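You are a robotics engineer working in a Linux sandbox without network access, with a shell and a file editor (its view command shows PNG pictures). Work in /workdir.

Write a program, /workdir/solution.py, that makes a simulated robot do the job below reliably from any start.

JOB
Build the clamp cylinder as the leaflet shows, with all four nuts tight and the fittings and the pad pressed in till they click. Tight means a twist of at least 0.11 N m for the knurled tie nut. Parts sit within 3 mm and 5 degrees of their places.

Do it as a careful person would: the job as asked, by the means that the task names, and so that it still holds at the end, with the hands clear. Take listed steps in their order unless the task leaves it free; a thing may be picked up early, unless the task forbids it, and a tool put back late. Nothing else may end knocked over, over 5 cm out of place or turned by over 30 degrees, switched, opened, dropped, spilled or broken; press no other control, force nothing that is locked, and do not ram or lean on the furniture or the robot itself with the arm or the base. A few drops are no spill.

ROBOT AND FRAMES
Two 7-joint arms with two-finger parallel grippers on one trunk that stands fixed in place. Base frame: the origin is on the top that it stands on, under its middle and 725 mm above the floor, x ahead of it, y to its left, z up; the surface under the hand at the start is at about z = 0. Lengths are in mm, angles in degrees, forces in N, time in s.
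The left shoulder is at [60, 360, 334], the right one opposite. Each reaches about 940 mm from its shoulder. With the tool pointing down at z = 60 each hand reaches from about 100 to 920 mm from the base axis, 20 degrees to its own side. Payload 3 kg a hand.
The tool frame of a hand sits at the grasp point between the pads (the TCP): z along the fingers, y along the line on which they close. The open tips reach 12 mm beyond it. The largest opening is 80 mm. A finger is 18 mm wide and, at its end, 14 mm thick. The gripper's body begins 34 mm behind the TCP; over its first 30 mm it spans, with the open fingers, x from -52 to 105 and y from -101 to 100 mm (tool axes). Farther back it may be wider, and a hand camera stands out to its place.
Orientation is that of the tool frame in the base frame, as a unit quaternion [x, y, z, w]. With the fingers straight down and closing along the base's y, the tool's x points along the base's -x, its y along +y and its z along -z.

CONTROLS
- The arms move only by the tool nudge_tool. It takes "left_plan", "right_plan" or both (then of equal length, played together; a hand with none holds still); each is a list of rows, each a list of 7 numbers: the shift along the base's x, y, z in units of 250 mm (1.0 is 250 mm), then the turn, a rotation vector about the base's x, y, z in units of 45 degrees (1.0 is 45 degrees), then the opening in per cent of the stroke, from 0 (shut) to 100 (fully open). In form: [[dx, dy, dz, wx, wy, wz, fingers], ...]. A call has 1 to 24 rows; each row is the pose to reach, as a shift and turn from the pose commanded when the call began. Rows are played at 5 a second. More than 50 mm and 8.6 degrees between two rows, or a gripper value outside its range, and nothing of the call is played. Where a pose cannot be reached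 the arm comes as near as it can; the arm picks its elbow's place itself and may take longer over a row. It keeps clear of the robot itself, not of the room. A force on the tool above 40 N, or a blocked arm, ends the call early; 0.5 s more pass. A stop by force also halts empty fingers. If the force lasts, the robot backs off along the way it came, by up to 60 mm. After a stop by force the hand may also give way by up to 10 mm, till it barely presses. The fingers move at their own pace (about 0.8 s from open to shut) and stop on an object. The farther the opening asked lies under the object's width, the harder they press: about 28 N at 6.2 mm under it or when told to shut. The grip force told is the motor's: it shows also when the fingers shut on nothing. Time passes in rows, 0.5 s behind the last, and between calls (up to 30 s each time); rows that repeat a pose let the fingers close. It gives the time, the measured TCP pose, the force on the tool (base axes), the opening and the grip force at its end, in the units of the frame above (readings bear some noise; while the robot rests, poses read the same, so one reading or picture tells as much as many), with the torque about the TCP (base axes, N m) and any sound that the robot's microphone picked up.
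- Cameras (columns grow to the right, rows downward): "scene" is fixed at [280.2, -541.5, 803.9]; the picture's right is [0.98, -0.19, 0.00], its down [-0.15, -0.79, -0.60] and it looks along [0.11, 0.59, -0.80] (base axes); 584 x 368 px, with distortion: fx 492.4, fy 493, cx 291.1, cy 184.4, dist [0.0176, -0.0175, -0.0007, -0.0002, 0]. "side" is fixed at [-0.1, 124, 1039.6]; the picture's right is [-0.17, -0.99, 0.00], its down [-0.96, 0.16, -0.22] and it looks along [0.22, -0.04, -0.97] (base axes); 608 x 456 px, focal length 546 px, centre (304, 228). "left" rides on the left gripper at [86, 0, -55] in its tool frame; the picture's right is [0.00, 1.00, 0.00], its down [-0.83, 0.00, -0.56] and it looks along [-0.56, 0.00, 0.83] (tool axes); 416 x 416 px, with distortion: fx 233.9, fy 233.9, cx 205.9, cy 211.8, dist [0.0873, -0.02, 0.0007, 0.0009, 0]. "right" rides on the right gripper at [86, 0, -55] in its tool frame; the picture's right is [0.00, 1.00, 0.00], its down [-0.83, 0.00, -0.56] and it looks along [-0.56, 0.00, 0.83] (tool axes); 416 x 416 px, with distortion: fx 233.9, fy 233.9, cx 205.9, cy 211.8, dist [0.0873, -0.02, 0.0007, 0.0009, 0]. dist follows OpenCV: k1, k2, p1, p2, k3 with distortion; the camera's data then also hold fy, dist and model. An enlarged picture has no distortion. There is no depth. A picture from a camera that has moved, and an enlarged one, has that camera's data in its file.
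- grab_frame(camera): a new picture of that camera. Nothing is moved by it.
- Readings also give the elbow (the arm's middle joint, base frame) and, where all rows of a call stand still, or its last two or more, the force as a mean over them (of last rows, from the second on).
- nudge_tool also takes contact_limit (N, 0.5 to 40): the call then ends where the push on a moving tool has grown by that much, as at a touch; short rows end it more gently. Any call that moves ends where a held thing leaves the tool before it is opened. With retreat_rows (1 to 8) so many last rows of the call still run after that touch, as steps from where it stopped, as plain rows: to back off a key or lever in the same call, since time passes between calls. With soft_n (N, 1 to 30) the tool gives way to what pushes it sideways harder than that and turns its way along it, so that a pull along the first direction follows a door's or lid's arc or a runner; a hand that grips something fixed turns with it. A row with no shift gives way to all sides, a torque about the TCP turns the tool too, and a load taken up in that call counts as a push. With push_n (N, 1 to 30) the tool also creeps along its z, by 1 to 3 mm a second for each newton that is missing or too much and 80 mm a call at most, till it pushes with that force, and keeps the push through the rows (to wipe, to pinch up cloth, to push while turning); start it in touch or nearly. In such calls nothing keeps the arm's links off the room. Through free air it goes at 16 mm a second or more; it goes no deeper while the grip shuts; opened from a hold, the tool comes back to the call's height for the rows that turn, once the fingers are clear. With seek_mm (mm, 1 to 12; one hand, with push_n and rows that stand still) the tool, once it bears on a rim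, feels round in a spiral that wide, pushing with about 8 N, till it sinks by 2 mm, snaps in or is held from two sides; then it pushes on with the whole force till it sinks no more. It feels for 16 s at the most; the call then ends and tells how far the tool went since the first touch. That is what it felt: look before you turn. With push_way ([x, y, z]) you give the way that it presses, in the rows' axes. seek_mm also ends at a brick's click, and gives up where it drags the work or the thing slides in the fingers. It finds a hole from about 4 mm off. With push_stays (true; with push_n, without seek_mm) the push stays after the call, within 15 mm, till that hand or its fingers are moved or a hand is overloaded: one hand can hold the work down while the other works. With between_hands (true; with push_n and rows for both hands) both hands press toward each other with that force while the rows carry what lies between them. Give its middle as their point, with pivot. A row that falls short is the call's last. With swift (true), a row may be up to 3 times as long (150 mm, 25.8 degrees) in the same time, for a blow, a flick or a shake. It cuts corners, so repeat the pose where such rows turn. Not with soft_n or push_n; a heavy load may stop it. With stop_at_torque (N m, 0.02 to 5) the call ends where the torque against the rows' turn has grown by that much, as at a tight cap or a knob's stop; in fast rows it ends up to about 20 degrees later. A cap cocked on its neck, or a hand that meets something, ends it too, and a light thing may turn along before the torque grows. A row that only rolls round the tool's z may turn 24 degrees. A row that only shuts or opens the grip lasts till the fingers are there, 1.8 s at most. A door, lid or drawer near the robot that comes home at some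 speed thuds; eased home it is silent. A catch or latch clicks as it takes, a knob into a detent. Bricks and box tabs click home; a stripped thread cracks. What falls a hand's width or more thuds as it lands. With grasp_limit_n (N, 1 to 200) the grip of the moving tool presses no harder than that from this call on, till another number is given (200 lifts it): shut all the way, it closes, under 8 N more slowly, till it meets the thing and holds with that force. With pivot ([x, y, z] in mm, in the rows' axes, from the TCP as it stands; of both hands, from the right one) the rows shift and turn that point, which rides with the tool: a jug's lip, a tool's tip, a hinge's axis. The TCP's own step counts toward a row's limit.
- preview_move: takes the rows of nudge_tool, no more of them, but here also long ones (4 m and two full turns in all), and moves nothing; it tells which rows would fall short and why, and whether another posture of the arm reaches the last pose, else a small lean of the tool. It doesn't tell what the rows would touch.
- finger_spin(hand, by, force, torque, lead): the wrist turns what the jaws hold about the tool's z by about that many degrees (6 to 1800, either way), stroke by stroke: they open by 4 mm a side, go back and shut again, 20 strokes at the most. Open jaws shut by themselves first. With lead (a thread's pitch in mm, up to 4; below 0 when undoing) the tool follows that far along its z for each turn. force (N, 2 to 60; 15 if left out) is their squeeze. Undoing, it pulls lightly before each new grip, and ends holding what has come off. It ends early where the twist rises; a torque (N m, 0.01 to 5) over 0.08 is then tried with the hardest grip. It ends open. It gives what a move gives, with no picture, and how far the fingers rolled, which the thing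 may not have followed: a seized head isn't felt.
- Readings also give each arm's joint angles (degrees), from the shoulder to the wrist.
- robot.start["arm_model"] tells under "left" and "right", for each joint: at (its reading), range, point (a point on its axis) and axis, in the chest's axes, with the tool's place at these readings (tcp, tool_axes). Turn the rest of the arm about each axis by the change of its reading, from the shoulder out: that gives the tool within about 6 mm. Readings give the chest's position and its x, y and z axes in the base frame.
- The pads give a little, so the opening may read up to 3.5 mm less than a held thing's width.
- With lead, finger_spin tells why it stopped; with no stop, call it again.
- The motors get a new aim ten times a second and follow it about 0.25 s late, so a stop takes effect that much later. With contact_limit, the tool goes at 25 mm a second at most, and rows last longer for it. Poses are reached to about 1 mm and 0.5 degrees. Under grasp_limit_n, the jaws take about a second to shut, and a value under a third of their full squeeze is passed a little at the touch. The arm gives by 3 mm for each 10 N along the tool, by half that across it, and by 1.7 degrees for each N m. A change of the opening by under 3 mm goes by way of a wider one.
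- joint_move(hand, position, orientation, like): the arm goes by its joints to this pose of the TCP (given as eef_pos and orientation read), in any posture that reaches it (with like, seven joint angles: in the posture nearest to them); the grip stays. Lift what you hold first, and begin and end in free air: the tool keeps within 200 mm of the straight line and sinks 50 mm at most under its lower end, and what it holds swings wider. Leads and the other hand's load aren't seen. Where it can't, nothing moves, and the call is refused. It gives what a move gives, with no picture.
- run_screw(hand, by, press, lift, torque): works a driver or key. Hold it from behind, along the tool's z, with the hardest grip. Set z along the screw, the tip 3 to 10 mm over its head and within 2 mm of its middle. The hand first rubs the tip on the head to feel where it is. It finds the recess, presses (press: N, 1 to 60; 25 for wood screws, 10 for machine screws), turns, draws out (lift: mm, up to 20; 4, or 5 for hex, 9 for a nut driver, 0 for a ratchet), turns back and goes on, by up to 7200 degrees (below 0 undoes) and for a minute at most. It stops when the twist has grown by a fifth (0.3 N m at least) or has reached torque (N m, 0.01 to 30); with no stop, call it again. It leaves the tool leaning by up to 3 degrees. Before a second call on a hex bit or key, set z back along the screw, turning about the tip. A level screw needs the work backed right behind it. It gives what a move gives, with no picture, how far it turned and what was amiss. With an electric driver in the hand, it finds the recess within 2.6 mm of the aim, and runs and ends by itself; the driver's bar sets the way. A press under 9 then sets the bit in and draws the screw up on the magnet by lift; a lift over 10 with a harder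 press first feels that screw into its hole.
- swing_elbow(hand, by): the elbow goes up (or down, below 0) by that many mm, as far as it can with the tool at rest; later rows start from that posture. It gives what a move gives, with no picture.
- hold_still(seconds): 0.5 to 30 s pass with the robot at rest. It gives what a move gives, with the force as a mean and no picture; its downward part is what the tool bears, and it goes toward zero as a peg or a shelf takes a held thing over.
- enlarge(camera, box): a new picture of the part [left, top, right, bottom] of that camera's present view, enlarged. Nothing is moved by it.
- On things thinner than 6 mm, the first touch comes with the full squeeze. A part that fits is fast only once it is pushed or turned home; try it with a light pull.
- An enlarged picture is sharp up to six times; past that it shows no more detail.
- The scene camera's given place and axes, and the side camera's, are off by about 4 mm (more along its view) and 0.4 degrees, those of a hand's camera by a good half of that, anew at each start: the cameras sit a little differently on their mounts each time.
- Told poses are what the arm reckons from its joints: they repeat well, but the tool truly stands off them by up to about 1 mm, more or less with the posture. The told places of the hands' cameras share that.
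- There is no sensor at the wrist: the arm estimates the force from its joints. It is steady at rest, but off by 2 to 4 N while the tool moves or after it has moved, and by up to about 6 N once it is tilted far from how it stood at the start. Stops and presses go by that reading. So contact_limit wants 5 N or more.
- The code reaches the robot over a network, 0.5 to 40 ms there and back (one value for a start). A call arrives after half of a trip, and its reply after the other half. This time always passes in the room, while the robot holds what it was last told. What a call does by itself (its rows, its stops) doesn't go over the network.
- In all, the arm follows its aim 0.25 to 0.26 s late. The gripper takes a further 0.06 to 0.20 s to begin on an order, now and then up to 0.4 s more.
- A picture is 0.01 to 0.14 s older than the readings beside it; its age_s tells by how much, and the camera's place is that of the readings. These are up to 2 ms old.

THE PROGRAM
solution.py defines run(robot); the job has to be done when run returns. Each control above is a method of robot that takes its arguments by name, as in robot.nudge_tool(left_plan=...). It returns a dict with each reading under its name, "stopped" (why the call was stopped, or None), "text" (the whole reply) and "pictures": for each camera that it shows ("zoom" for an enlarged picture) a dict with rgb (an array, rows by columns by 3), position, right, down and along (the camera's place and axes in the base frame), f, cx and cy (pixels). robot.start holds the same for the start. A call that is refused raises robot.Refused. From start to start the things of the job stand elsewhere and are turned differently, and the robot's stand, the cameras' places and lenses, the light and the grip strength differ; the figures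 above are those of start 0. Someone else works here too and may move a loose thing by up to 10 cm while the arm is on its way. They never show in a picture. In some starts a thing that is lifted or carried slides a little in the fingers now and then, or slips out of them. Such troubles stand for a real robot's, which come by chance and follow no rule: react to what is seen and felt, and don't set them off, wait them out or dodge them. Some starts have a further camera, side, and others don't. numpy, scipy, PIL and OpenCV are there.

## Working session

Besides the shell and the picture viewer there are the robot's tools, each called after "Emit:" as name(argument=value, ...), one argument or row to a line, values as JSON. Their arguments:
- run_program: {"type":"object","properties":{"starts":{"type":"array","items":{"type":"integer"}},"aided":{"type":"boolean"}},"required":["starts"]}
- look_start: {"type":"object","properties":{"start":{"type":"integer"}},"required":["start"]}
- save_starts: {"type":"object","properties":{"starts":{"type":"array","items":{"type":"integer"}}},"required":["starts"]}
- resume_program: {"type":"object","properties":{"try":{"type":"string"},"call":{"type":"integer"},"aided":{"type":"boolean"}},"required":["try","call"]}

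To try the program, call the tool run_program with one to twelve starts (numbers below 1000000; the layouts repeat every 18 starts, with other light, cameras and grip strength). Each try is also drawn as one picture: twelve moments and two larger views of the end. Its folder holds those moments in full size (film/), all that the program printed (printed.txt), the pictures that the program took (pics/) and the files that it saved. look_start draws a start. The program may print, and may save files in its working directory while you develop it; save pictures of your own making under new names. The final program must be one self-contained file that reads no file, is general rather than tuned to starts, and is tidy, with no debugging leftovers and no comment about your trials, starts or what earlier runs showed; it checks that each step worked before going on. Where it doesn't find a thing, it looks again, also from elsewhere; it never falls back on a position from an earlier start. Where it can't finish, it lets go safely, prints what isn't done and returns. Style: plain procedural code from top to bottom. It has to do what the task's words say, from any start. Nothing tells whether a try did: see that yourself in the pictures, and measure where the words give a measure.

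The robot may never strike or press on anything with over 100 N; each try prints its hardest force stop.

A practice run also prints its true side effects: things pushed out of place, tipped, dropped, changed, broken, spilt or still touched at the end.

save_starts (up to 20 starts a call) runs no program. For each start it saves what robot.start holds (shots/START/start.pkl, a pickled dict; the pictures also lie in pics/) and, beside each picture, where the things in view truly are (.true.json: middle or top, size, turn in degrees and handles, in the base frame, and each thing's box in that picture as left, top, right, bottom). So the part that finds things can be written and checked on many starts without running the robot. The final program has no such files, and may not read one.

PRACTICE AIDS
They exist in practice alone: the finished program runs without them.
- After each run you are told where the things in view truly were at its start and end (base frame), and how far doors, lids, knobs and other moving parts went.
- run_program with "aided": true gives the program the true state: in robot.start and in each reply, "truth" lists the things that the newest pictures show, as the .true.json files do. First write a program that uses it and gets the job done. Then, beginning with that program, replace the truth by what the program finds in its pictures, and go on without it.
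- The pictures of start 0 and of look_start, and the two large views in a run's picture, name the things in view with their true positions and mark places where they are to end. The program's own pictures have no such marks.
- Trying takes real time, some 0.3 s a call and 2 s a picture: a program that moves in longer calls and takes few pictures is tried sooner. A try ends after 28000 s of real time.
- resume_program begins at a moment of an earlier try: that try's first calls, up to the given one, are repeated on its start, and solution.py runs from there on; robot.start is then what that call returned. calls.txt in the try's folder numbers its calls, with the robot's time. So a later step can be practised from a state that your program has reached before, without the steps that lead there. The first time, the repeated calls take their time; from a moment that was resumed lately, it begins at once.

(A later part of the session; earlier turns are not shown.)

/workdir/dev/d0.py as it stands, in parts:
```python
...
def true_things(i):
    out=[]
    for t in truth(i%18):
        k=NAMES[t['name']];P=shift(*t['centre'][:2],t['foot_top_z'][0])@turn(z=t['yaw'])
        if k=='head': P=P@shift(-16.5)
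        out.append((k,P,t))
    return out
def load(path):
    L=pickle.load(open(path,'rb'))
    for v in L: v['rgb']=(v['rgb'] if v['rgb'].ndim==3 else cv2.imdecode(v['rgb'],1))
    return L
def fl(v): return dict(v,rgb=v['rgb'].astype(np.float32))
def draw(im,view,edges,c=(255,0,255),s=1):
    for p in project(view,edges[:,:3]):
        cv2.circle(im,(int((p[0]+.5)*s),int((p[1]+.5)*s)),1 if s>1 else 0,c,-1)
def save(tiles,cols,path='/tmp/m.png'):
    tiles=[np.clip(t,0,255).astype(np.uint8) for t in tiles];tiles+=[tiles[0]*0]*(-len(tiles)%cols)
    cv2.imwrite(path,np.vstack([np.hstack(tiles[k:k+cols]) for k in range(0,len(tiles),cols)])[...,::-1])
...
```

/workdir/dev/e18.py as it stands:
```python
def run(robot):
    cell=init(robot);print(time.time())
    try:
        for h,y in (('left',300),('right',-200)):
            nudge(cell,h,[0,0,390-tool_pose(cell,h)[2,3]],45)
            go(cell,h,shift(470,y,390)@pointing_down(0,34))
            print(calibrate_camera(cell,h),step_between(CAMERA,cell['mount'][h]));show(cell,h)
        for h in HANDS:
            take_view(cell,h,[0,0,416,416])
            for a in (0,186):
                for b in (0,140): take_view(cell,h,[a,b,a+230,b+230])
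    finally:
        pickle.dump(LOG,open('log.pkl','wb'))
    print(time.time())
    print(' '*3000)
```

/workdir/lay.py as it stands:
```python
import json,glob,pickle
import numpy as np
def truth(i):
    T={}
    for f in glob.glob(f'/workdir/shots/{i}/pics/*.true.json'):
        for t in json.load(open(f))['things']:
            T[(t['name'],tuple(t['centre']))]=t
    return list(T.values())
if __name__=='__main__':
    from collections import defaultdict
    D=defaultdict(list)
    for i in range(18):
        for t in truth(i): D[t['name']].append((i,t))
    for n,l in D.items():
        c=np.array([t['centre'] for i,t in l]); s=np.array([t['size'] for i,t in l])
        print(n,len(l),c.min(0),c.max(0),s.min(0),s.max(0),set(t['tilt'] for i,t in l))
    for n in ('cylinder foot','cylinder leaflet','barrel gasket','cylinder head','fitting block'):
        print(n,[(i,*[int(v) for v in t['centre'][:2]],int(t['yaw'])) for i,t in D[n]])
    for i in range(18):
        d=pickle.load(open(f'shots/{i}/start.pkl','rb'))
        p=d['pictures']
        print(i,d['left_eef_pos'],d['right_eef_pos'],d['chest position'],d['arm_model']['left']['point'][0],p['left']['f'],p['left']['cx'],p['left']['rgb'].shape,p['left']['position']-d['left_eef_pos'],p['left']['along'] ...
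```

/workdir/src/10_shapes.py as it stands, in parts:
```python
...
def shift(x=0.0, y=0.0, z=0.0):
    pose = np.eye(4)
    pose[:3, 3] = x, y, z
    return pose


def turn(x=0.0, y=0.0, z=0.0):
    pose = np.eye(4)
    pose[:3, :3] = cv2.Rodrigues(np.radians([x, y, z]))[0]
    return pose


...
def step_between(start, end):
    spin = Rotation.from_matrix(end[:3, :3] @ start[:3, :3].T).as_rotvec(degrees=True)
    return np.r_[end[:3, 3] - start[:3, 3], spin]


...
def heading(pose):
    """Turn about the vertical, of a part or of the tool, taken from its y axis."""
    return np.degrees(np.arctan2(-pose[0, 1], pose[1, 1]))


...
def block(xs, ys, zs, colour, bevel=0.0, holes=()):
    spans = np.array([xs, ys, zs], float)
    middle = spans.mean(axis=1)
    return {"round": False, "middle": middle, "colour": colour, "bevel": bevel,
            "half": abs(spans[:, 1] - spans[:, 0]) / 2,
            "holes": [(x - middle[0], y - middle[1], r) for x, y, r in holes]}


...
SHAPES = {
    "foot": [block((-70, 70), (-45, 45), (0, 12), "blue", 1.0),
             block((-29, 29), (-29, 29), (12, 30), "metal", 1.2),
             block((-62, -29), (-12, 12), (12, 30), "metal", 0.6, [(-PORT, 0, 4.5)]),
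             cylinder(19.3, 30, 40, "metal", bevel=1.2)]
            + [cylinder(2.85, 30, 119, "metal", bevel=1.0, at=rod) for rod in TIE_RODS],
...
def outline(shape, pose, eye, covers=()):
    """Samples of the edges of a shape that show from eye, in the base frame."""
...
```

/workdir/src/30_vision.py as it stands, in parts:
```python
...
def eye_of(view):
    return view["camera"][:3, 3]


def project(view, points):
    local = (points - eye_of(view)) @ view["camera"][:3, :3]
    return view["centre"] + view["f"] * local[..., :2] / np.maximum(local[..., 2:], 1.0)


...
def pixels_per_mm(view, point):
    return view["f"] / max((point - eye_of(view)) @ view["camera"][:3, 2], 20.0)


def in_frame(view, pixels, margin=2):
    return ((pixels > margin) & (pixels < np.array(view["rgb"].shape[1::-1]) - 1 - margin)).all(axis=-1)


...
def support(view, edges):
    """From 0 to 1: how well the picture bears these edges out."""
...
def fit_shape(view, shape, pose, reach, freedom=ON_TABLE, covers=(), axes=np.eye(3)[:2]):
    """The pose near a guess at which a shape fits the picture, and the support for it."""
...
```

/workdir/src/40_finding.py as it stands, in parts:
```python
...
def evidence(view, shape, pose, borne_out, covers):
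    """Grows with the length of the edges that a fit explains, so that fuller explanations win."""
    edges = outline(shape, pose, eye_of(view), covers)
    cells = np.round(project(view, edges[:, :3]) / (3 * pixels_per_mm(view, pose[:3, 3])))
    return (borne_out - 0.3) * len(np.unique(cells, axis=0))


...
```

```bash
cd /workdir && cat src/70_assembly.py; cat dev/dbg.py dev/res.py dev/ed.py mk.sh lg.sh ev.sh
```

```text
# ---------------------------------------------------------------- the leaflet's steps

def leaflet_step(kind, at, entry, guide, slack, let_go=None, clicks=False):
    """A part and its seat on the foot.

    It first meets its guide at the height entry. Within slack of its seat nothing is left on which it could catch.
    """
    return {"kind": kind, "at": np.array(at, float), "entry": entry, "guide": guide, "slack": slack,
            "let go": let_go or at[2], "clicks": clicks}


STACK = [leaflet_step("gasket", (0, 0, 30), 119, "foot", 3, let_go=95),
         leaflet_step("barrel", (0, 0, 34), 119, "foot", 2.2),
         leaflet_step("piston", (0, 0, 40), 119, "barrel", 8),
         leaflet_step("buffer ring", (0, 0, 56), 140, "piston", 3, let_go=115),
         leaflet_step("head", (0, 0, 90), 140, "foot", 1.8),
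         leaflet_step("bush", (0, 0, 98), 140, "piston", 5)]
NUTS = [leaflet_step("nut", (*rod, 116), 119, "foot", 1.1) for rod in TIE_RODS]
CLICKED = [leaflet_step("red fitting", (-PORT, 0, 20), 30, "foot", 6, clicks=True),
           leaflet_step("blue fitting", (PORT, 0, 100), 110, "head", 6, clicks=True),
           leaflet_step("pad", (0, 0, 130), 140, "piston", 6, clicks=True)]
STEPS = STACK + NUTS + CLICKED
HEAD_TOP = 110.0
DOWN = [0, 0, -1]


def locate_foot(cell, hand, views, reach):
    """Adds a picture of the foot to views and brings the foot's pose up to date."""
    foot, shape = find(cell, "foot"), shape_of(cell, "foot")
    view = look_at(cell, hand, apply(foot["pose"], corners(shape)), reach)
    pose, borne_out = fit_shape(view, shape, foot["pose"], reach, (20, 20, 1, 0, 0, 20), view["hand"] + view["load"])
    if borne_out < 0.8 * WELL_SEEN:
        forget(cell, foot)
        scan(cell, hand, pose[:3, 3])
        raise Setback("the foot is no longer where it was seen")
    views.append(view)
    foot["pose"] = fit_in_views(views, shape, pose, (3, 3, 2, 0, 0, 2))
    return foot["pose"]


def line_up(cell, hand, step):
    """Holds the part just over its guide; returns the pose of its seat."""
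    kind, held, views = step["kind"], cell["held"][hand], []
    seats = alike(kind, shift(*step["at"]))
    foot = find(cell, "foot")["pose"]
    take_over(cell, hand)
    index = best_goal(cell, hand, [shift(z=step["let go"] - step["at"][2] + 1) @ foot @ pose for pose in seats])
    if index is None:
        raise Setback("the part cannot be set in with this grasp")
    seat, over = seats[index], step["entry"] - step["at"][2]
    travel(cell, hand, shift(z=over + 50) @ foot @ seat @ inverse(held["pose"]))
    check_grip(cell, hand)
    foot = locate_foot(cell, hand, views, 15)
    move_to(cell, hand, shift(z=over + 8) @ foot @ seat @ inverse(held["pose"]), 15)
    foot = locate_foot(cell, hand, views, 3)
    seat = foot @ seat
    for guide in cell["built"]:
        if guide["kind"] == step["guide"]:
            rest = [(SHAPES[part["kind"]], foot @ shift(*part["at"])) for part in cell["built"] if part is not guide]
            meant = foot @ shift(*guide["at"])
            found = fit_in_views(views, SHAPES[guide["kind"]], meant, (0.7, 0.7, 0, 0, 0, 0.7),
                                 rest + [(SHAPES["foot"], foot)])
            seat[:3, 3] = apply(found @ inverse(meant), seat[:3, 3])
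    move_to(cell, hand, shift(z=over + 5) @ seat @ inverse(held["pose"]), 5)
    return seat


def height_over(cell, hand, seat):
    return (tool_pose(cell, hand) @ cell["held"][hand]["pose"])[2, 3] - seat[2, 3]


def has_clicked(cell):
    return cell["heard"].rfind("snap") > cell["heard"].rfind("pop")


def lower(cell, hand, seat, height, slack):
    """Lowers the held part to a height over its seat. Where it catches, it is pushed, then felt into its way."""
    aim, stuck = (seat @ inverse(cell["held"][hand]["pose"]))[:2, 3], 0
    for _ in range(9):
        while not stuck and height_over(cell, hand, seat) > height + 1.0 and not has_clicked(cell):
            before = height_over(cell, hand, seat)
            step = [*aim - tool_pose(cell, hand)[:2, 3], -min(before - height + (height == 0), 70)]
            if nudge(cell, hand, step, 3, contact_limit=6)["stopped"] or height_over(cell, hand, seat) > before - 0.5:
                break
        if has_slipped(cell, hand):
            raise Setback("the part has slipped out of the fingers")
        before = height_over(cell, hand, seat)
        if before < height + slack or has_clicked(cell):
            return
        feeling = ({}, {"seek_mm": 3}, {"seek_mm": 6})[stuck]
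        found = play(cell, hand, [np.zeros(3)] * 3, push_n=9, push_way=DOWN, **feeling)["stopped"]
        if found and height_over(cell, hand, seat) < height + slack + 2:
            return
        aim = tool_pose(cell, hand)[:2, 3]
        stuck = 0 if height_over(cell, hand, seat) < before - 1.5 else stuck + 1
        if stuck > 2:
            break
    raise Setback("the part does not go in")


def press_home(cell, hand):
    for push in (15, 24, 30):
        if not has_clicked(cell):
            play(cell, hand, [np.zeros(3)] * 5, push_n=push, push_way=DOWN)
    if not has_clicked(cell):
        raise Setback("the part does not click")


def free_fall(cell, hand, step, seat):
    """How far over its seat a part has to be let go, because the hand cannot follow it further."""
    heights = np.arange(step["let go"] - step["at"][2], -0.1, -1.0)
    tools = [shift(z=height) @ seat @ inverse(cell["held"][hand]["pose"]) for height in heights]
    blocked = gaps(hand_shape(width(cell, hand) + 3), tools, surroundings(cell)) < 3.5
    return heights[blocked.argmax()] if blocked.any() else 0.0


def set_in(cell, hand, step):
    """Takes the held part to its seat and lets it go there."""
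    seat = line_up(cell, hand, step)
    cell["heard"] = ""
    try:
        lower(cell, hand, seat, free_fall(cell, hand, step, seat), step["slack"])
        if step["clicks"]:
            press_home(cell, hand)
    except Setback:
        nudge(cell, hand, [0, 0, step["entry"] - step["at"][2] + 10 - height_over(cell, hand, seat)], 6)
        raise
    open_fingers(cell, hand, GRIPS[step["kind"]][1] + FINGER_ROOM)
    nudge(cell, hand, [0, 0, max(45, 170 - tool_pose(cell, hand)[2, 3])], 15)


def is_seated(cell, hand, step):
    """Whether a picture shows the part in its seat."""
    try:
        seat = locate_foot(cell, hand, [], 8) @ shift(*step["at"])
    except Setback:
        return False
    view, covers = look_at_part(cell, hand, step["kind"], seat, 12), surroundings(cell)
    return fit_shape(view, SHAPES[step["kind"]], seat, 1, (1, 1, 0.3, 0, 0, 2), view["hand"] + covers)[1] > 0.8 * WELL_SEEN


def fetch(cell, step):
    """Takes up the part for a step, in a grasp that suits its seat."""
    for _ in range(4):
        foot, thing = find(cell, "foot"), find(cell, step["kind"])
        plan = plan_transfer(cell, thing, alike(step["kind"], foot["pose"] @ shift(*step["at"][:2], step["let go"])))
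        if plan:
            pick_up(cell, thing, plan)
            return
        make_handy(cell, thing)
    raise Setback("no grasp suits both the part and its seat")


def add_part(cell, step):
    """Fetches a part, unless a hand still holds it, sets it in and looks whether it sits."""
    kind = step["kind"]
    if busy_hand(cell) and cell["held"][busy_hand(cell)]["tries"] >= 2:
        give_back(cell, busy_hand(cell))
    if not busy_hand(cell):
        fetch(cell, step)
    hand = busy_hand(cell)
    cell["held"][hand]["tries"] += 1
    set_in(cell, hand, step)
    cell["built"].append(dict(step))
    if not is_seated(cell, hand, step):
        spare = sum(later["kind"] == kind for later in STEPS[len(cell["built"]):])
        part = cell["built"].pop()
        if search(cell, lambda: len(things_of(cell, kind)) > spare):
            raise Setback("the part has not stayed in its seat")
        print(f"The {kind} was felt to go in, but could not be made out in its seat.")
        cell["built"].append(part)


# ---------------------------------------------------------------- the nuts

TIGHT, TWIST_NOISE = 0.11, 0.06
CLEAR_OF_NUT, LIGHT_ON_NUT = 20.0, 12.5


def rolled(axis, height, angle):
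    """The tool's pose at a height over the head, turned anticlockwise from above by an angle."""
    return axis @ shift(z=-height) @ turn(z=-angle)


def plan_turning(cell, nut):
    """How to turn a nut: the hand, its pose at the nut's bottom in the middle of a stroke, and half a stroke."""
    foot = find(cell, "foot")["pose"]
    spot = apply(foot, [*nut["at"][:2], HEAD_TOP])
    outward = heading(foot) + np.degrees(np.arctan2(nut["at"][1], nut["at"][0]))
    angles, best = np.arange(-46, 47, 11.5), {"cost": np.inf}
    for slant, facing, hand in itertools.product((0, 3, -3, 6, -6), (180, 0), HANDS):
        away = spot[:2] - cell["arm"][hand]["point"][0, :2]
        leaning = turn(*slant * np.array([away[1], -away[0]]) / length(away))
        axis = shift(*spot) @ shift(z=13) @ leaning @ shift(z=-13) @ pointing_down(outward + facing)
        fixed = 2 * abs(slant) + 4 * (facing == 0) + 3 * is_parked(cell, hand)
        if fixed + 4 > best["cost"]:
            continue
        stroke = [rolled(axis, 24, angle) for angle in angles]
        others = surroundings(cell, find(cell, "foot"))
        costs, postures = awkwardness(cell, [hand], stroke, CLEAR_OF_NUT, others, 4, 50)[hand]
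        for i, j in itertools.combinations(range(len(angles)), 2):
            cost = fixed + costs[i:j + 1].max() + 16 * (8 / (j - i) - 1)
            if j - i > 2 and cost < best["cost"] and np.ptp(postures[i:j + 1, 6]) < 180:
                best = {"cost": cost, "hand": hand, "nut": nut, "half": (angles[j] - angles[i]) / 2, "idle twists": [],
                        "axis": rolled(axis, 0, (angles[i] + angles[j]) / 2), "bias": (angles[i] + angles[j]) / 2}
    return best if "hand" in best else None


def go_to_nut(cell, nut):
    """Brings open fingers round a nut; returns the plan for turning it."""
    plan = plan_turning(cell, nut)
    if plan is None:
        raise NotDone("no hand can turn a nut where the foot stands")
    hand, views = plan["hand"], []
    take_over(cell, hand)
    cell["opening"][hand] = CLEAR_OF_NUT + 2
    on_foot = inverse(find(cell, "foot")["pose"]) @ plan["axis"]
    travel(cell, hand, rolled(plan["axis"], 74, 0))
    for height, reach in ((40, 15), (24, 3)):
        plan["axis"] = locate_foot(cell, hand, views, reach) @ on_foot
        move_to(cell, hand, rolled(plan["axis"], height, 0), 12)
    return plan


def centre_on_nut(cell, plan):
    """Shifts the plan's axis onto the nut, across the camera's view; returns the nut's gap to the head."""
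    nut, across = plan["nut"], tool_pose(cell, plan["hand"])[:3, 1]
    pose = shift(*apply(plan["axis"], [0, 0, -13])) @ shift(z=nut["at"][2] - HEAD_TOP - 13)
    view = look_at_part(cell, plan["hand"], "nut", pose, 7)
    freedom = np.zeros((6, 6))
    freedom[:3, 0], freedom[2, 1] = 3 * across, 3
    found, borne_out = fit_shape(view, SHAPES["nut"], pose, 4, freedom, view["hand"], np.array([across, [0, 0, 1]]))
    if borne_out > 0.8 * WELL_SEEN:
        step = found[:3, 3] - pose[:3, 3]
        plan["axis"] = shift(*step[:2]) @ plan["axis"]
        nut["at"] = nut["at"] + [0, 0, step[2]]
    elif colour_share(view, "nut", pose) < 0.2:
        cell["built"].pop()
        raise Setback("the nut has come off its rod")
    return nut["at"][2] - HEAD_TOP


def roll_through(cell, plan, height, stops, pace=23.5):
    """Centres the hand on the plan's axis, then rolls it to each stop, a pair of an angle and an opening."""
    hand, now = plan["hand"], tool_pose(cell, plan["hand"])
    angle = step_between(plan["axis"], now)[5]
    rows = [row(step_between(now, rolled(plan["axis"], height, angle)), cell["opening"][hand])]
    for goal, opening in stops:
        for angle in np.linspace(angle, goal, int(abs(goal - angle) / pace) + 2)[1:]:
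            rows.append(row(step_between(now, rolled(plan["axis"], height, angle)), opening))
    cell["opening"][hand] = stops[-1][1]
    if call(cell, "nudge_tool", **{hand + "_plan": rows})["stopped"]:
        raise Setback("the hand was stopped while it turned a nut")


def run_down(cell, plan):
    """Turns a nut with a light grip till it is down on the head, looking at it from either end of the stroke."""
    half, seen, turned = plan["half"], [], 0
    back, forth = [(half, CLEAR_OF_NUT)], [(-half, LIGHT_ON_NUT)]
    repeats = (22 // int(2 * half / 23.5 + 1) - 1) // 2
    roll_through(cell, plan, 23, back)
    for count in range(30):
        seen.append(centre_on_nut(cell, plan))
        plan["idle twists"].append(twist(cell, plan["hand"]))
        if count > 3 and turned > 1.15 * 360 * seen[0] and seen[-1] < 2 and seen[-3] - seen[-1] < 0.6:
            return
        if count % 2:
            roll_through(cell, plan, 22.5, (back + forth) * repeats + back)
        else:
            roll_through(cell, plan, 22.5, (forth + back) * repeats + forth + [(-half, CLEAR_OF_NUT)])
        turned += (2 * repeats + 1) * half
    raise Setback("the nut does not go down")


def tighten(cell, plan):
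    """Turns a nut with the hardest grip till three strokes running have met more than the asked twist."""
    hand, half, met = plan["hand"], min(plan["half"], 22), 0
    middle = np.clip(-plan["bias"], half - plan["half"], plan["half"] - half)
    new_grip = [(middle + half, CLEAR_OF_NUT), (middle + half, 0)]
    stroke_end = [(middle - half, 0), (middle - half, CLEAR_OF_NUT)]
    roll_through(cell, plan, 23, new_grip[:1])
    centre_on_nut(cell, plan)
    for count in range(20):
        roll_through(cell, plan, 17, stroke_end * (count > 0) + new_grip, 15)
        limit = np.mean(plan["idle twists"]) + TWIST_NOISE + TIGHT - twist(cell, hand)
        stroke = move_to(cell, hand, rolled(plan["axis"], 17, middle - half), stop_at_torque=max(float(limit), 0.02))
        met = met + 1 if stroke["stopped"] else 0
        if met == 3:
            break
    else:
        print("A nut is down on the head and turned with the hardest grip, but its twist could not be felt.")
    roll_through(cell, plan, 17, stroke_end, 15)
    plan["nut"]["at"] = np.array([*plan["nut"]["at"][:2], HEAD_TOP])
    nudge(cell, hand, [0, 0, 45], 12)


# ---------------------------------------------------------------- the foot

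def is_workable(cell, pose):
    """Whether the hands could do every step with the foot at a pose."""
    loose = [thing for thing in cell["things"] if thing["kind"] != "foot"]
    foot = {"kind": "foot", "pose": pose, "support": 1.0}
    early = dict(cell, things=loose + [foot], built=STACK)
    late = dict(early, things=[thing for thing in loose if thing["kind"] not in GRIPS] + [foot])
    neighbours = [thing for thing in loose if thing["kind"] in GRIPS and length((thing["pose"] - pose)[:2, 3]) < 250]
    return (all(can_be_gripped(late, step["kind"], pose @ shift(*step["at"]), surroundings(late), 3) for step in CLICKED)
            and all(plan_turning(late, nut) for nut in NUTS)
            and all(can_be_gripped(early, thing["kind"], thing["pose"], surroundings(early, thing), 3)
                    for thing in neighbours))


def better_places(cell, foot):
    """Free poses for the foot, first those that lie near and leave room round it and before its port."""
    poses = np.array([shift(x, y) @ turn(z=heading(foot["pose"]) + yaw) for x in range(200, 581, 20)
                      for y in range(-240, 341, 20) for yaw in range(-100, 101, 25)])
    fixed = surroundings(dict(cell, things=things_of(cell, "leaflet")))
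    spots = poses[:, None, :3, 3] + np.array([[0, 0, 120], [-130, 0, 90]]) @ poses[:, :3, :3].transpose(0, 2, 1)
    room = np.min([distance_to(shape, at, spots) for shape, at in fixed], axis=0)
    steps = np.array([step_between(foot["pose"], pose) for pose in poses])
    merit = np.minimum(room - [220, 130], 0).sum(axis=1) - 0.4 * length(steps[:, :2]) - 0.4 * abs(steps[:, 5])
    chosen = []
    for pose in poses[np.argsort(-merit)]:
        if all(length(step_between(other, pose)) > 45 for other in chosen):
            if gaps(SHAPES["foot"][:1], [pose], surroundings(cell, foot))[0] > 15:
                chosen.append(pose)
                yield pose


def place_foot(cell):
    """Leaves the foot where it stands, unless it is too cramped there."""
    if busy_hand(cell):
        give_back(cell, busy_hand(cell))
    foot = find(cell, "foot")
    if is_workable(cell, foot["pose"]):
        return
    for pose in itertools.islice(better_places(cell, foot), 15):
        plan = is_workable(cell, pose) and plan_transfer(cell, foot, [pose])
        if plan:
            pick_up(cell, foot, plan)
            put_down(cell, plan["hand"], plan["goal"])
            return


# ---------------------------------------------------------------- the job

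def get_ready(cell):
    """Lifts both hands over all that stands on the table, checks their cameras and finds the parts."""
    for hand in HANDS:
        nudge(cell, hand, [0, 0, 390 - tool_pose(cell, hand)[2, 3]], 45)
    lookouts = sorted(LOOKOUTS[:2], key=lambda lookout: abs(tool_pose(cell, lookout[0])[1, 3]))
    for hand, x, y, z, yaw, tilt in lookouts:
        travel(cell, hand, shift(x, y, z) @ pointing_down(yaw, tilt))
        calibrate_camera(cell, hand)
    kinds = ["foot", "leaflet", "fitting block"] + [step["kind"] for step in STEPS]
    search(cell, lambda: all(len(things_of(cell, kind)) >= kinds.count(kind) for kind in kinds))


def do_step(cell, number):
    if len(cell["built"]) == number:
        add_part(cell, STEPS[number])
    if STEPS[number]["kind"] == "nut":
        plan = go_to_nut(cell, cell["built"][number])
        run_down(cell, plan)
        tighten(cell, plan)


def recover(cell):
    """Opens fingers that hold no part and lifts the hands clear."""
    for hand in HANDS:
        if cell["held"][hand] and has_slipped(cell, hand):
            cell["held"][hand] = None
        if not cell["held"][hand] and cell["opening"][hand] < CLEAR_OF_NUT:
            open_fingers(cell, hand, max(width(cell, hand) + FINGER_ROOM, CLEAR_OF_NUT))
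        height = tool_pose(cell, hand)[2, 3]
        if height < 165:
            nudge(cell, hand, [0, 0, max(45, 100 - height)], 15)


def keep_trying(cell, tries, action, *arguments):
    """Runs an action, and after a setback again from its beginning."""
    for tries_left in reversed(range(tries)):
        try:
            return action(cell, *arguments)
        except Setback as setback:
            recover(cell)
            if not tries_left:
                raise NotDone(str(setback)) from setback


def stand_back(cell):
    """Sets down what is still held and takes both hands away from the work."""
    hand = busy_hand(cell)
    if hand:
        try:
            give_back(cell, hand)
        except Setback:
            for _ in range(5):
                if nudge(cell, hand, [0, 0, -90], 4, contact_limit=6)["stopped"]:
                    break
            open_fingers(cell, hand, OPEN)
    recover(cell)
    for hand in HANDS:
        take_over(cell, hand)


def run(robot):
    cell = {"robot": robot, "reading": robot.start, "heard": "", "lens": robot.start["pictures"],
            "arm": {hand: read_arm(robot.start, hand) for hand in HANDS},
            "mount": dict.fromkeys(HANDS, CAMERA), "opening": dict.fromkeys(HANDS, OPEN),
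            "held": dict.fromkeys(HANDS), "table colour": {}, "things": [], "built": [], "unreached": []}
    number = 0
    try:
        keep_trying(cell, 3, get_ready)
        keep_trying(cell, 6, place_foot)
        for number in range(len(STEPS)):
            keep_trying(cell, 12, do_step, number)
    except (NotDone, Setback) as trouble:
        print(f"Not done: {', '.join(step['kind'] for step in STEPS[number:])} ({trouble}).")
    try:
        stand_back(cell)
    except Setback as trouble:
        print(f"The hands are not parked: {trouble}.")


# ======== development only
import pickle,time,traceback
np.set_printoptions(precision=1,suppress=True,linewidth=200)
LOG=[];_T0=time.time();_C={}
def _p(*a): print('%6.1f'%_C['cell']['reading']['t'] if _C else '',*a)
def _pose(P): return '%s h%.0f l%.0f'%(P[:3,3],heading(P),lean(P))
_take=take_view
def take_view(cell,hand,box):
    v=_take(cell,hand,box); LOG.append(dict(v,rgb=v['rgb'].astype(np.uint8),side=hand,t=cell['reading']['t'],n=len(LOG),things=[dict(t) for t in cell['things']],built=[dict(b) for b in cell['built']],held=dict(cell['held'][hand] or {}),by=[f.name for f in traceback.extract_stack()[-6:-1]]));v['n']=len(LOG)-1;_C['calls']=_C.get('calls',0)+1;return v
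_call=call
def call(cell,control,**k):
    _C['cell']=cell;_C['calls']=_C.get('calls',0)+1
    try: r=_call(cell,control,**k)
    except Setback as e: _p('   REFUSED',control,str(e)[:300]);raise
    h=k.get('hand') or ('left' if 'left_plan' in k else 'right')
    if control!='hold_still':
        _p('   #%d'%_C['calls'],h[0],control[:5],len(k.get(h+'_plan',[])),{a:b for a,b in k.items() if a in('contact_limit','push_n','seek_mm','stop_at_torque')} or '',r[h+'_eef_pos'],'F',r[h+'_contact_force'],'w',r[h+'_width'],r[h+'_grip_force'],np.array(r[h+'_joint angles']).astype(int),r.get('heard') or '',(r['stopped'] or '')[11:110])
    if 'crack' in str(r.get('heard')): _ev('CRACK')
    if r.get('truth'): _C['truth']=r['truth']
    return r
def _wrap(name,after=None,before=None):
    f=globals()[name]
    def g(*a,**k):
        t=time.time()
        if before: _p(name,before(*a,**k))
        try: r=f(*a,**k)
        except (Setback,NotDone) as e:
            if not hasattr(e,'told'): e.told=1;_p('!! %s in %s: %s'%(type(e).__name__,name,e));_C.setdefault('events',[]).append('%.0f %s: %s'%(_C['cell']['reading']['t'],_C.get('kind'),e))
            raise
        if after: _p(' ',name,after(r,*a,**k),'(%.1fs)'%(time.time()-t))
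        return r
    globals()[name]=g
def _mark(cell,tag):
    _C['kind']=tag
    pickle.dump({k:v for k,v in cell.items() if k not in('robot','reading')},open('cell_%d.pkl'%_C.get('calls',0),'wb'))
    return '========== %s call %d real %.0f'%(tag,_C.get('calls',0),time.time()-_T0)
_wrap('recognise',lambda r,c,v,kinds,px:'v%d %s -> %s'%(v['n'],kinds,r and (r['kind'],round(r['support'],2),_pose(r['pose']))))
_wrap('find_leaflet',lambda r,v:(round(r['support'],2),r['pose'] is not None and _pose(r['pose'])))
_wrap('forget',lambda r,c,t:t['kind'])
_wrap('calibrate_camera',lambda r,c,h:(step_between(CAMERA,c['mount'][h])))
_wrap('plan_transfer',lambda r,c,t,g:r and (r['hand'],round(r['cost']),'tilt %.0f'%(180-lean(r['hold'])),_pose(t['pose'])))
_wrap('route',lambda r,c,h,g:r and len(r))
_wrap('is_workable',lambda r,c,p:(r,_pose(p)))
_cg=check_grip
def check_grip(c,h):
    b=c['held'][h]['pose'];_cg(c,h)
    if c['held'][h]['pose'] is not b: _ev('SLIDE %s'%step_between(b,c['held'][h]['pose']))
def _ev(x): _p('!!',x);_C.setdefault('events',[]).append('%.0f %s: %s'%(_C['cell']['reading']['t'],_C.get('kind'),x))
_wrap('check_grip')
_wrap('is_seated',lambda r,*a:r or _ev('NOT SEEN SEATED'))
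_wrap('fit_in_views',lambda r,v,s,p,*a:(_pose(r),step_between(p,r)))
_wrap('line_up',lambda r,*a:_pose(r))
_wrap('lower',lambda r,c,h,s,z,sl:'want %.1f got %.1f off %s'%(z,height_over(c,h,s),((tool_pose(c,h)@c['held'][h]['pose'])-s)[:2,3]))
_wrap('centre_on_nut',lambda r,c,p:'gap %.2f axis %s'%(r,p['axis'][:3,3]))
_wrap('add_part',None,lambda c,s:_mark(c,s['kind']))
_wrap('place_foot',None,lambda c:_mark(c,'foot'))
_wrap('go_to_nut',lambda r,*a:(r['hand'],r['half'],r['bias']),lambda c,n:_mark(c,'turning'))
for _n in ('travel','pick_up','set_in','put_down','make_handy','run_down','tighten','find','give_back','fetch','do_step'): _wrap(_n)
_fit=fit_shape
def fit_shape(view,shape,pose,*a,**k):
    r=_fit(view,shape,pose,*a,**k);who=traceback.extract_stack()[-2].name
    if who!='<genexpr>': _p('    fit',who,'v%s'%view.get('n'),'%.2f'%r[1],step_between(pose,r[0]))
    return r
_run=run
def run(robot):
    try: _run(robot)
    except Exception: traceback.print_exc(file=__import__('sys').stdout);_C.setdefault('events',[]).append(traceback.format_exc()[-400:])
    finally:
        for v in LOG: v['rgb']=cv2.imencode('.png',v['rgb'])[1]
        pickle.dump(LOG,open('log.pkl','wb'))
    print('\n'*3000)
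    print('END t=%.0f real=%.0f built=%d'%(_C['cell']['reading']['t'],time.time()-_T0,len(_C['cell']['built'])),_C.get('events',[])[:8])
def resume(robot,path):
    cell=pickle.load(open('/workdir/runs/'+path,'rb'));cell.update(robot=robot,reading=robot.start);_C['cell']=cell;return cell
def tru(name,above=-1): return [(t['centre'],t['yaw'],t['tilt']) for t in _C.get('truth',[]) if name in t['name'] and t['centre'][2]>above]
def extra(r): return {k:v for k,v in r.items() if not k.startswith(('left_','right_','chest')) and k not in('text','truth','pictures','t','arm_model') and v is not None}
def new_cell(robot):
    return {"robot": robot, "reading": robot.start, "heard": "", "lens": robot.start.get("pictures"),
            "arm": {hand: read_arm(robot.start, hand) for hand in HANDS},
            "mount": dict.fromkeys(HANDS, CAMERA), "opening": dict.fromkeys(HANDS, OPEN),
            "held": dict.fromkeys(HANDS), "table colour": {}, "things": [], "built": [], "unreached": []}
import re
def sub(path,old,new):
    p='/workdir/src/'+path;s=open(p).read()
    assert s.count(old)==1,(path,s.count(old),old[:60])
    open(p,'w').write(s.replace(old,new))
def func(path,name,new):
    p='/workdir/src/'+path;s=open(p).read()
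    m=re.search(r'^def %s\(.*?(?=^\S|\Z)'%name,s,re.S|re.M) if False else re.search(r'^def %s\(.*\n(?:(?:[ ].*)?\n)*'%name,s,re.M)
    assert m,name
    open(p,'w').write(s[:m.start()]+(new.strip('\n')+'\n\n\n' if new.strip() else '')+s[m.end():])
#!/bin/bash
# mk.sh [extra files]: solution.py = src + extras
cd /workdir; cat src/*.py "$@" > solution.py; python3 -c "import ast;ast.parse(open('/workdir/solution.py').read())"; wc -l solution.py
#!/bin/bash
# lg.sh run from to [pattern to drop]
awk -v a=$2 -v b=$3 '$1+0>=a && $1+0<=b' runs/$1/printed.txt | grep -vE "route|fit locate|${4:-zzzz}" | sed -E 's/\[ *-?[0-9]+( +-?[0-9]+){6}\]//; s/array//; s/\(0\.0s\)//; s/the force on the tool changed by as much.*/CONTACT/; s/contact_limit/cl/; s/ \((left|right) hand\)//' | tr -s ' ' | cut -c1-170
#!/bin/bash
# ev.sh run: steps and events
for d in runs/$1*; do echo "== $d"; grep -E "=====|!!|Not done|could not|not parked" $d/printed.txt | awk '/=====/{printf "%d:%s ",$1,substr($4,1,4);next} {printf "\n   %s\n",substr($0,1,130)}' | grep -v '^$' | head -${2:-14}; done
```

```bash
cd /workdir && cat dev/d0.py dev/t4.py; ls runs | tail -20; ls runs/025* | head -40; ls shots | head -30
```

```text
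import sys;sys.path.insert(0,'/workdir');sys.path.insert(0,'/workdir/dev')
import glob,pickle,time
exec(''.join(open(f).read() for f in sorted(glob.glob('/workdir/src/*.py'))))
from lay import truth
np.set_printoptions(precision=2,suppress=True,linewidth=200)
NAMES={'cylinder foot':'foot','barrel gasket':'gasket','cylinder barrel':'barrel','piston':'piston','buffer ring':'buffer ring','cylinder head':'head','rod bush':'bush','knurled tie nut':'nut','red air fitting':'red fitting','blue air fitting':'blue fitting','pressure pad':'pad','cylinder leaflet':'leaflet','fitting block':'fitting block','gasket rest':'gasket rest'}
def true_things(i):
    out=[]
    for t in truth(i%18):
        k=NAMES[t['name']];P=shift(*t['centre'][:2],t['foot_top_z'][0])@turn(z=t['yaw'])
        if k=='head': P=P@shift(-16.5)
        out.append((k,P,t))
    return out
def load(path):
    L=pickle.load(open(path,'rb'))
    for v in L: v['rgb']=(v['rgb'] if v['rgb'].ndim==3 else cv2.imdecode(v['rgb'],1))
    return L
def fl(v): return dict(v,rgb=v['rgb'].astype(np.float32))
def draw(im,view,edges,c=(255,0,255),s=1):
    for p in project(view,edges[:,:3]):
        cv2.circle(im,(int((p[0]+.5)*s),int((p[1]+.5)*s)),1 if s>1 else 0,c,-1)
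def save(tiles,cols,path='/tmp/m.png'):
    tiles=[np.clip(t,0,255).astype(np.uint8) for t in tiles];tiles+=[tiles[0]*0]*(-len(tiles)%cols)
    cv2.imwrite(path,np.vstack([np.hstack(tiles[k:k+cols]) for k in range(0,len(tiles),cols)])[...,::-1])
S18=[0,1,2,3,4,8,9,11,13,14,16,17]
exec(open('/workdir/dev/d0.py').read())
def fake_cell(i):
    d=pickle.load(open(f'/workdir/shots/{i%18}/start.pkl','rb'))
    cell={"reading":dict(d),"heard":"","lens":d["pictures"],"arm":{h:read_arm(d,h) for h in HANDS},"mount":dict.fromkeys(HANDS,CAMERA),"opening":dict.fromkeys(HANDS,OPEN),"held":dict.fromkeys(HANDS),"table colour":{},"things":[],"built":[],"unreached":[]}
    for k,P,t in true_things(i):
        if k=='leaflet': P=P@turn(z=90)@shift(-96.5)@LEAFLET_SLOPE
        if t['tilt']>45 and k!='leaflet': print('  lying',t); P=shift(*t['centre'][:2])@turn(z=LY)@shift(-15.5)@resting_poses(k)[1]
        cell['things'].append({'kind':k,'pose':P,'support':.7})
    return cell
LY=150
def put(cell,h,T):
    q,s=postures_for(cell['arm'][h],[T]);r=cell['reading']
    r[h+'_eef_pos']=T[:3,3];r[h+'_orientation']=Rotation.from_matrix(T[:3,:3]).as_quat();r[h+'_joint angles']=q[0];r[h+'_width']=cell['opening'][h]
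def travel(cell,h,goal):
    if is_at(cell,h,goal): return ''
    t=time.time();p=route(cell,h,goal);put(cell,h,goal)
    if p is None: print('    NO ROUTE',h,goal[:3,3]);return 'X'
    return '%d/%d(%.1fs)'%(len(p),max(q[2,3] for q in p),time.time()-t)
if __name__=='__main__':
  for i in ([int(a) for a in sys.argv[1:]] or range(18)):
    cell=fake_cell(i);print('layout',i,things_of(cell,'foot')[0]['pose'][:2,3]);out=[];T0=time.time()
    for h,x,y,z,a,b in LOOKOUTS[:2]: put(cell,h,shift(x,y,z)@pointing_down(a,b))
    foot=things_of(cell,'foot')[0]
    if not is_workable(cell,foot['pose']):
        for n,P in enumerate(itertools.islice(better_places(cell,foot),15)):
            if is_workable(cell,P):
                pl=plan_transfer(cell,foot,[P]);print('    FOOT',n,step_between(foot['pose'],P),pl and (pl['hand'],pl['cost'],round(np.degrees(np.arcsin(pl['hold'][2,0])))),round(time.time()-T0))
                if pl: foot['pose']=P;break
    print('    check %.0fs'%(time.time()-T0))
    for step in STACK+NUTS+CLICKED:
        k=step['kind'];foot=things_of(cell,'foot')[0]
        if not things_of(cell,k): out.append(k+' none');cell['built'].append(dict(step));continue
        thing=things_of(cell,k)[0];t=time.time()
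        goals=alike(k,foot['pose']@shift(*step['at'][:2],step['let go']))
        plan=plan_transfer(cell,thing,goals)
        if plan is None:
            p2=plan_transfer(cell,thing,free_places(cell,thing,shift() if lean(thing['pose'])<45 else resting_poses(k)[1]))
            print('   ',k,thing['pose'][:2,3],'RELAY',p2 and (p2['hand'],round(p2['cost']),p2['goal'][:2,3]))
            if p2: thing['pose']=p2['goal'];plan=plan_transfer(cell,thing,goals)
        if plan is None: print('   ',k,'NO PLAN');cell['built'].append(dict(step));continue
        h=plan['hand'];hold=plan['hold'];dt=time.time()-t
        take_over(cell,h);cell['opening'][h]=GRIPS[k][1]+FINGER_ROOM
        r1=travel(cell,h,shift(z=80)@plan['start']@hold);cell['opening'][h]=GRIPS[k][1];put(cell,h,shift(z=30)@plan['start']@hold);forget(cell,thing)
        cell['held'][h]={'kind':k,'pose':inverse(hold)}
        r2=travel(cell,h,shift(z=step['entry']-step['let go']+50)@plan['goal']@hold);cell['held'][h]=None
        cell['built'].append(dict(step))
        T=plan['goal']@hold;put(cell,h,shift(z=max(35,150-T[2,3]))@T)
        tilt=round(np.degrees(np.arcsin(hold[2,0])))
        out.append('%s %s%s c%.0f'%(k[:4],h[0].upper(),tilt or '',plan['cost'])+(' %.1fs %s %s'%(dt,r1,r2) if len(sys.argv)==2 else ''))
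        if k=='nut':
            cell['built'][-1]['at']=step['at']-[0,0,6]
            try: q=plan_turning(cell,cell['built'][-1]);out.append('(%s%d %d)'%(q['hand'][0].upper(),round(180-lean(q['axis'])),q['half']))
            except TypeError: out.append('(NOTURN)')
    print('   ',', '.join(out),'%.0fs'%(time.time()-T0),flush=True)
018_start16
018_start17
018_start2
018_start3
018_start4
018_start8
018_start9
019_start13
019_start5
019_start7
019_start8
020_start13
021_start13
022_start5
023_start5
024_start13
025_start14
025_start5
025_start8
025_start9
runs/025_start14:
calls.txt
cell_117.pkl
cell_122.pkl
cell_126.pkl
cell_129.pkl
cell_133.pkl
cell_136.pkl
cell_140.pkl
cell_143.pkl
cell_146.pkl
cell_149.pkl
cell_152.pkl
cell_155.pkl
cell_29.pkl
cell_47.pkl
cell_69.pkl
cell_93.pkl
film
film.png
log.pkl
pics
printed.txt
solution.py

runs/025_start5:
calls.txt
cell_117.pkl
cell_128.pkl
cell_135.pkl
cell_140.pkl
cell_145.pkl
cell_150.pkl
cell_155.pkl
cell_160.pkl
cell_165.pkl
cell_170.pkl
cell_175.pkl
cell_180.pkl
cell_32.pkl
0
1
10
11
12
13
14
15
16
17
2
3
4
5
6
7
8
9
```

```bash
cd /workdir && python3 - <<'E'
s=open('dev/dbg.py').read()
s=s.replace("print('\\n'*3000)","print(' '*3000)")
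open('dev/dbg.py','w').write(s)
E
grep -n "head" runs/025_start8/printed.txt | head -20; awk '/== head/{f=1} f{print; n++} n>25{exit}' runs/025_start8/printed.txt | cut -c1-170
```

```text
14:   5.4   recognise v9 ['barrel', 'head'] -> ('barrel', 0.71, '[263.3 -61.8   0. ] h5 l0') (0.9s)
15:   5.4   recognise v10 ['barrel', 'head'] -> ('head', 0.65, '[415.8 -76.6  -0. ] h167 l0') (1.6s)
16:   5.4   recognise v11 ['barrel', 'head'] -> None (3.1s)
17:   5.4   recognise v12 ['barrel', 'head'] -> None (4.7s)
18:   5.4   recognise v13 ['barrel', 'head'] -> None (5.0s)
19:   5.4   recognise v14 ['barrel', 'head'] -> None (5.3s)
27:   5.4   recognise v22 ['barrel', 'head'] -> None (3.8s)
74:  61.0   recognise v37 ['barrel', 'head'] -> None (4.6s)
180: 127.1 add_part ========== head call 119 real 237
194: 138.5 add_part ========== head call 128 real 257
203: 157.8   recognise v71 ['head'] -> None (2.7s)
213: 165.3 add_part ========== head call 141 real 296
228: 181.2 add_part ========== head call 151 real 322
241: 193.1 add_part ========== head call 159 real 344
253: 205.3   forget head (0.0s)
4113:END t=1033 real=2135 built=11 ['137 head: the fingers do not get to the part', '164 head: the fingers do not get to the part', '180 head: the fingers do not get to the part', '192 head: the fingers do not get to the part', '786 blue fitting: the part does not click', '798 blue fitting: the part does not click', '828 blue fitting: the part does not click', '840 blue fitting: the part does not click']
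 127.1 add_part ========== head call 119 real 237
 127.1   plan_transfer ('right', 15, 'tilt 0', '[415.8 -76.6  -0. ] h167 l0') (2.0s)
 127.1   route 11 (0.2s)
 132.3    #120 r nudge 11  [416.5, -77.0, 99.3] F [-1.0, 0.4, 0.7] w 69.9 0.1 [ 43  11  -4 145   2  23  49]  
 132.3   recognise v66 ['nut', 'pad'] -> None (1.3s)
 132.3   recognise v67 ['nut'] -> None (0.6s)
 132.3     fit pick_up v68 0.56 [-0.   1.7  0.   0.   0.  -0.1]
 132.3   fit_in_views ('[415.8 -74.9  -0. ] h167 l0', array([0., 0., 0., 0., 0., 0.])) (0.0s)
 135.6    #125 r nudge 4  [415.9, -75.0, 38.5] F [1.2, 0.5, 0.9] w 69.9 0.0 [ 45  21  -4 143   7  14  46]  
 135.6     fit pick_up v69 0.48 [-0.3 -0.1  0.   0.   0.  -0.1]
 135.6   fit_in_views ('[415.6 -74.9  -0. ] h167 l0', array([0.2, 0.1, 0. , 0. , 0. , 0.1])) (0.0s)
 137.0    #127 r nudge 4 {'contact_limit': 8} [415.8, -75.3, 30.9] F [0.9, -2.4, 3.1] w 69.9 0.5 [ 44  23  -4 143   7  13  46]  row 4 (right hand): the force on the tool 
 137.0 !! Setback in pick_up: the fingers do not get to the part
 138.5    #128 r nudge 5  [415.7, -74.8, 99.8] F [-0.5, -0.3, -0.8] w 69.9 0.0 [ 46  11  -7 145   4  22  48]  
 138.5 add_part ========== head call 128 real 257
 138.5   plan_transfer ('left', 20, 'tilt 0', '[415.6 -74.9  -0. ] h167 l0') (3.6s)
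 138.5   route 16 (0.0s)
 145.8    #129 r nudge 16  [248.4, -629.4, 398.9] F [0.8, 0.9, -1.2] w 69.9 0.1 [ -4 -55 -37 144 -29  85  30]  
 148.0    #130 r joint 0  [249.2, -630.3, 400.0] F [0.4, -0.5, 1.5] w 69.9 0.1 [-55 -41   0 146   0  75   0]  
 148.0   route 32 (0.1s)
 153.6    #131 l nudge 24  [549.1, 171.7, 183.2] F [-0.3, 0.7, 0.0] w 69.9 0.1 [ -1   9  22 131  -5  40 -97]  
 156.1    #132 l nudge 10  [416.0, -74.2, 99.4] F [-0.1, 0.2, 0.9] w 69.9 0.0 [  13   29   36  123  -29   35 -122]  
 157.8    #133 l joint 0  [415.4, -74.6, 98.7] F [-0.8, -0.3, 0.6] w 69.9 0.0 [  48   23    2  124   -1   31 -141]  
 157.8   recognise v71 ['head'] -> None (2.7s)
 157.8   recognise v72 ['nut'] -> None (0.6s)
 157.8     fit pick_up v73 0.65 [ 1.7  1.1  0.   0.   0.  -0.1]
```

```bash
cd /workdir && cat > /tmp/a.py <<'E'
exec(open('/workdir/dev/d0.py').read())
L=load('runs/025_start8/log.pkl')
P=[p for k,p,t in true_things(8) if k=='head'][0];print(P[:3,3],heading(P))
tiles=[]
for n in (10,68,73):
    v=fl(L[n]);im=L[n]['rgb'].copy()
    base=shift(415.8,-76.6,0)@turn(z=167)
    for a in (0,90,180,270):
        t=time.time()
        p,s=fit_shape(v,SHAPES['head'],base@turn(z=a),3,covers=v['hand'])
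        lug=outline(SHAPES['head'][1:2],p,eye_of(v),v['hand']+[(SHAPES['head'],p)])
        print(n,a,'%.2f'%s,p[:3,3],'%.0f'%heading(p),'lug %.2f'%support(v,lug),len(lug),in_frame(v,project(v,lug[:,:3])).mean(),'ev %.1f'%evidence(v,SHAPES['head'],p,s,v['hand']),time.time()-t)
        if a==0: draw(im,v,outline(SHAPES['head'],p,eye_of(v)))
    tiles.append(cv2.resize(im,(416,416)))
save(tiles,3)
E
python3 /tmp/a.py
```

```text
[415.71 -74.92   0.  ] -103.0
10 0 0.65 [415.85 -76.59   0.  ] 167 lug 0.11 158 1.0 ev 76.3 0.05640554428100586
10 90 0.84 [415.85 -76.59   0.  ] -103 lug 0.00 134 0.007462686567164179 ev 117.5 0.04591012001037598
10 180 0.65 [415.83 -76.59   0.  ] -13 lug 0.12 144 0.9861111111111112 ev 78.5 0.04674530029296875
10 270 0.60 [415.84 -76.61   0.  ] 77 lug 0.10 173 1.0 ev 67.7 0.04756569862365723
68 0 0.56 [415.8 -74.9   0. ] 167 lug 0.08 148 1.0 ev 56.9 0.04298686981201172
68 90 0.73 [415.78 -74.87   0.  ] -103 lug 0.70 145 0.7586206896551724 ev 94.3 0.04250931739807129
68 180 0.69 [415.8 -74.9   0. ] -13 lug 0.03 116 0.3017241379310345 ev 72.5 0.040369272232055664
68 270 0.60 [415.79 -74.91   0.  ] 77 lug 0.07 145 0.7379310344827587 ev 63.2 0.04210472106933594
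73 0 0.65 [417.34 -73.79   0.  ] 167 lug 0.07 116 1.0 ev 66.7 0.0423579216003418
73 90 0.82 [417.37 -73.76   0.  ] -103 lug 0.72 146 0.5273972602739726 ev 111.4 0.04355311393737793
73 180 0.75 [417.28 -73.79   0.  ] -13 lug 0.11 148 0.28378378378378377 ev 93.9 0.042984962463378906
73 270 0.73 [417.31 -73.8    0.  ] 77 lug 0.09 145 0.3793103448275862 ev 93.0 0.04607057571411133
```

View /tmp/m.png

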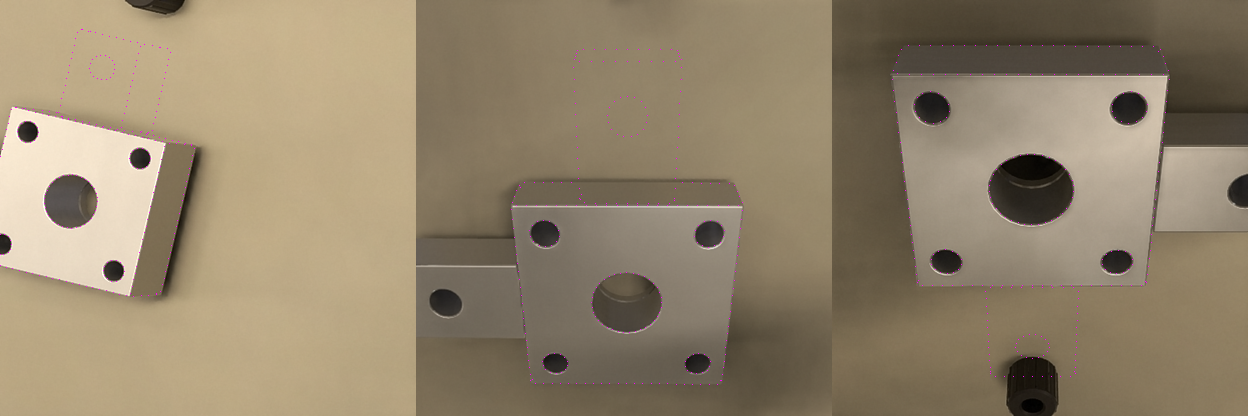

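```bash
cd /workdir && cat > /tmp/a.py <<'E'
exec(open('/workdir/dev/d0.py').read())
REST=[block((-32,32),(-32,32),(0,3),'metal'),block((18.5,26),(-13,13),(3,12),'metal'),block((-26,-18.5),(-13,13),(3,12),'metal')]
tiles=[]
for i in (9,8,5,14):
    L=load('runs/025_start%d/log.pkl'%i)
    k,P,t=[x for x in true_things(i) if x[0]=='gasket rest'][0];print(t)
    print([x[2] for x in true_things(i) if x[0]=='gasket'][0])
    vs=[v for v in L if in_frame(v,project(v,P[:3,3]),100) and pixels_per_mm(v,P[:3,3])>2.5]
    print([(v['n'],v['by'][-3:]) for v in vs][:6])
    for v in [vs[0]]+[v for v in vs if 'pick_up' in v['by'] and 'scan' not in v['by']][:1]:
        im=v['rgb'].copy();v=fl(v)
        p,s=fit_shape(v,REST,P,4,covers=v['hand']+[(SHAPES['gasket'],shift(*P[:2,3],12))]);print(s,step_between(P,p))
        draw(im,v,outline(REST,p,eye_of(v)));tiles.append(cv2.resize(im,(416,416)))
save(tiles,4)
E
python3 /tmp/a.py
```

```text
Traceback (most recent call last):
  File "/tmp/a.py", line 6, in <module>
    k,P,t=[x for x in true_things(i) if x[0]=='gasket rest'][0];print(t)
          ~~~~~~~~~~~~~~~~~~~~~~~~~~~~~~~~~~~~~~~~~~~~~~~~~~^^^
IndexError: list index out of range
```

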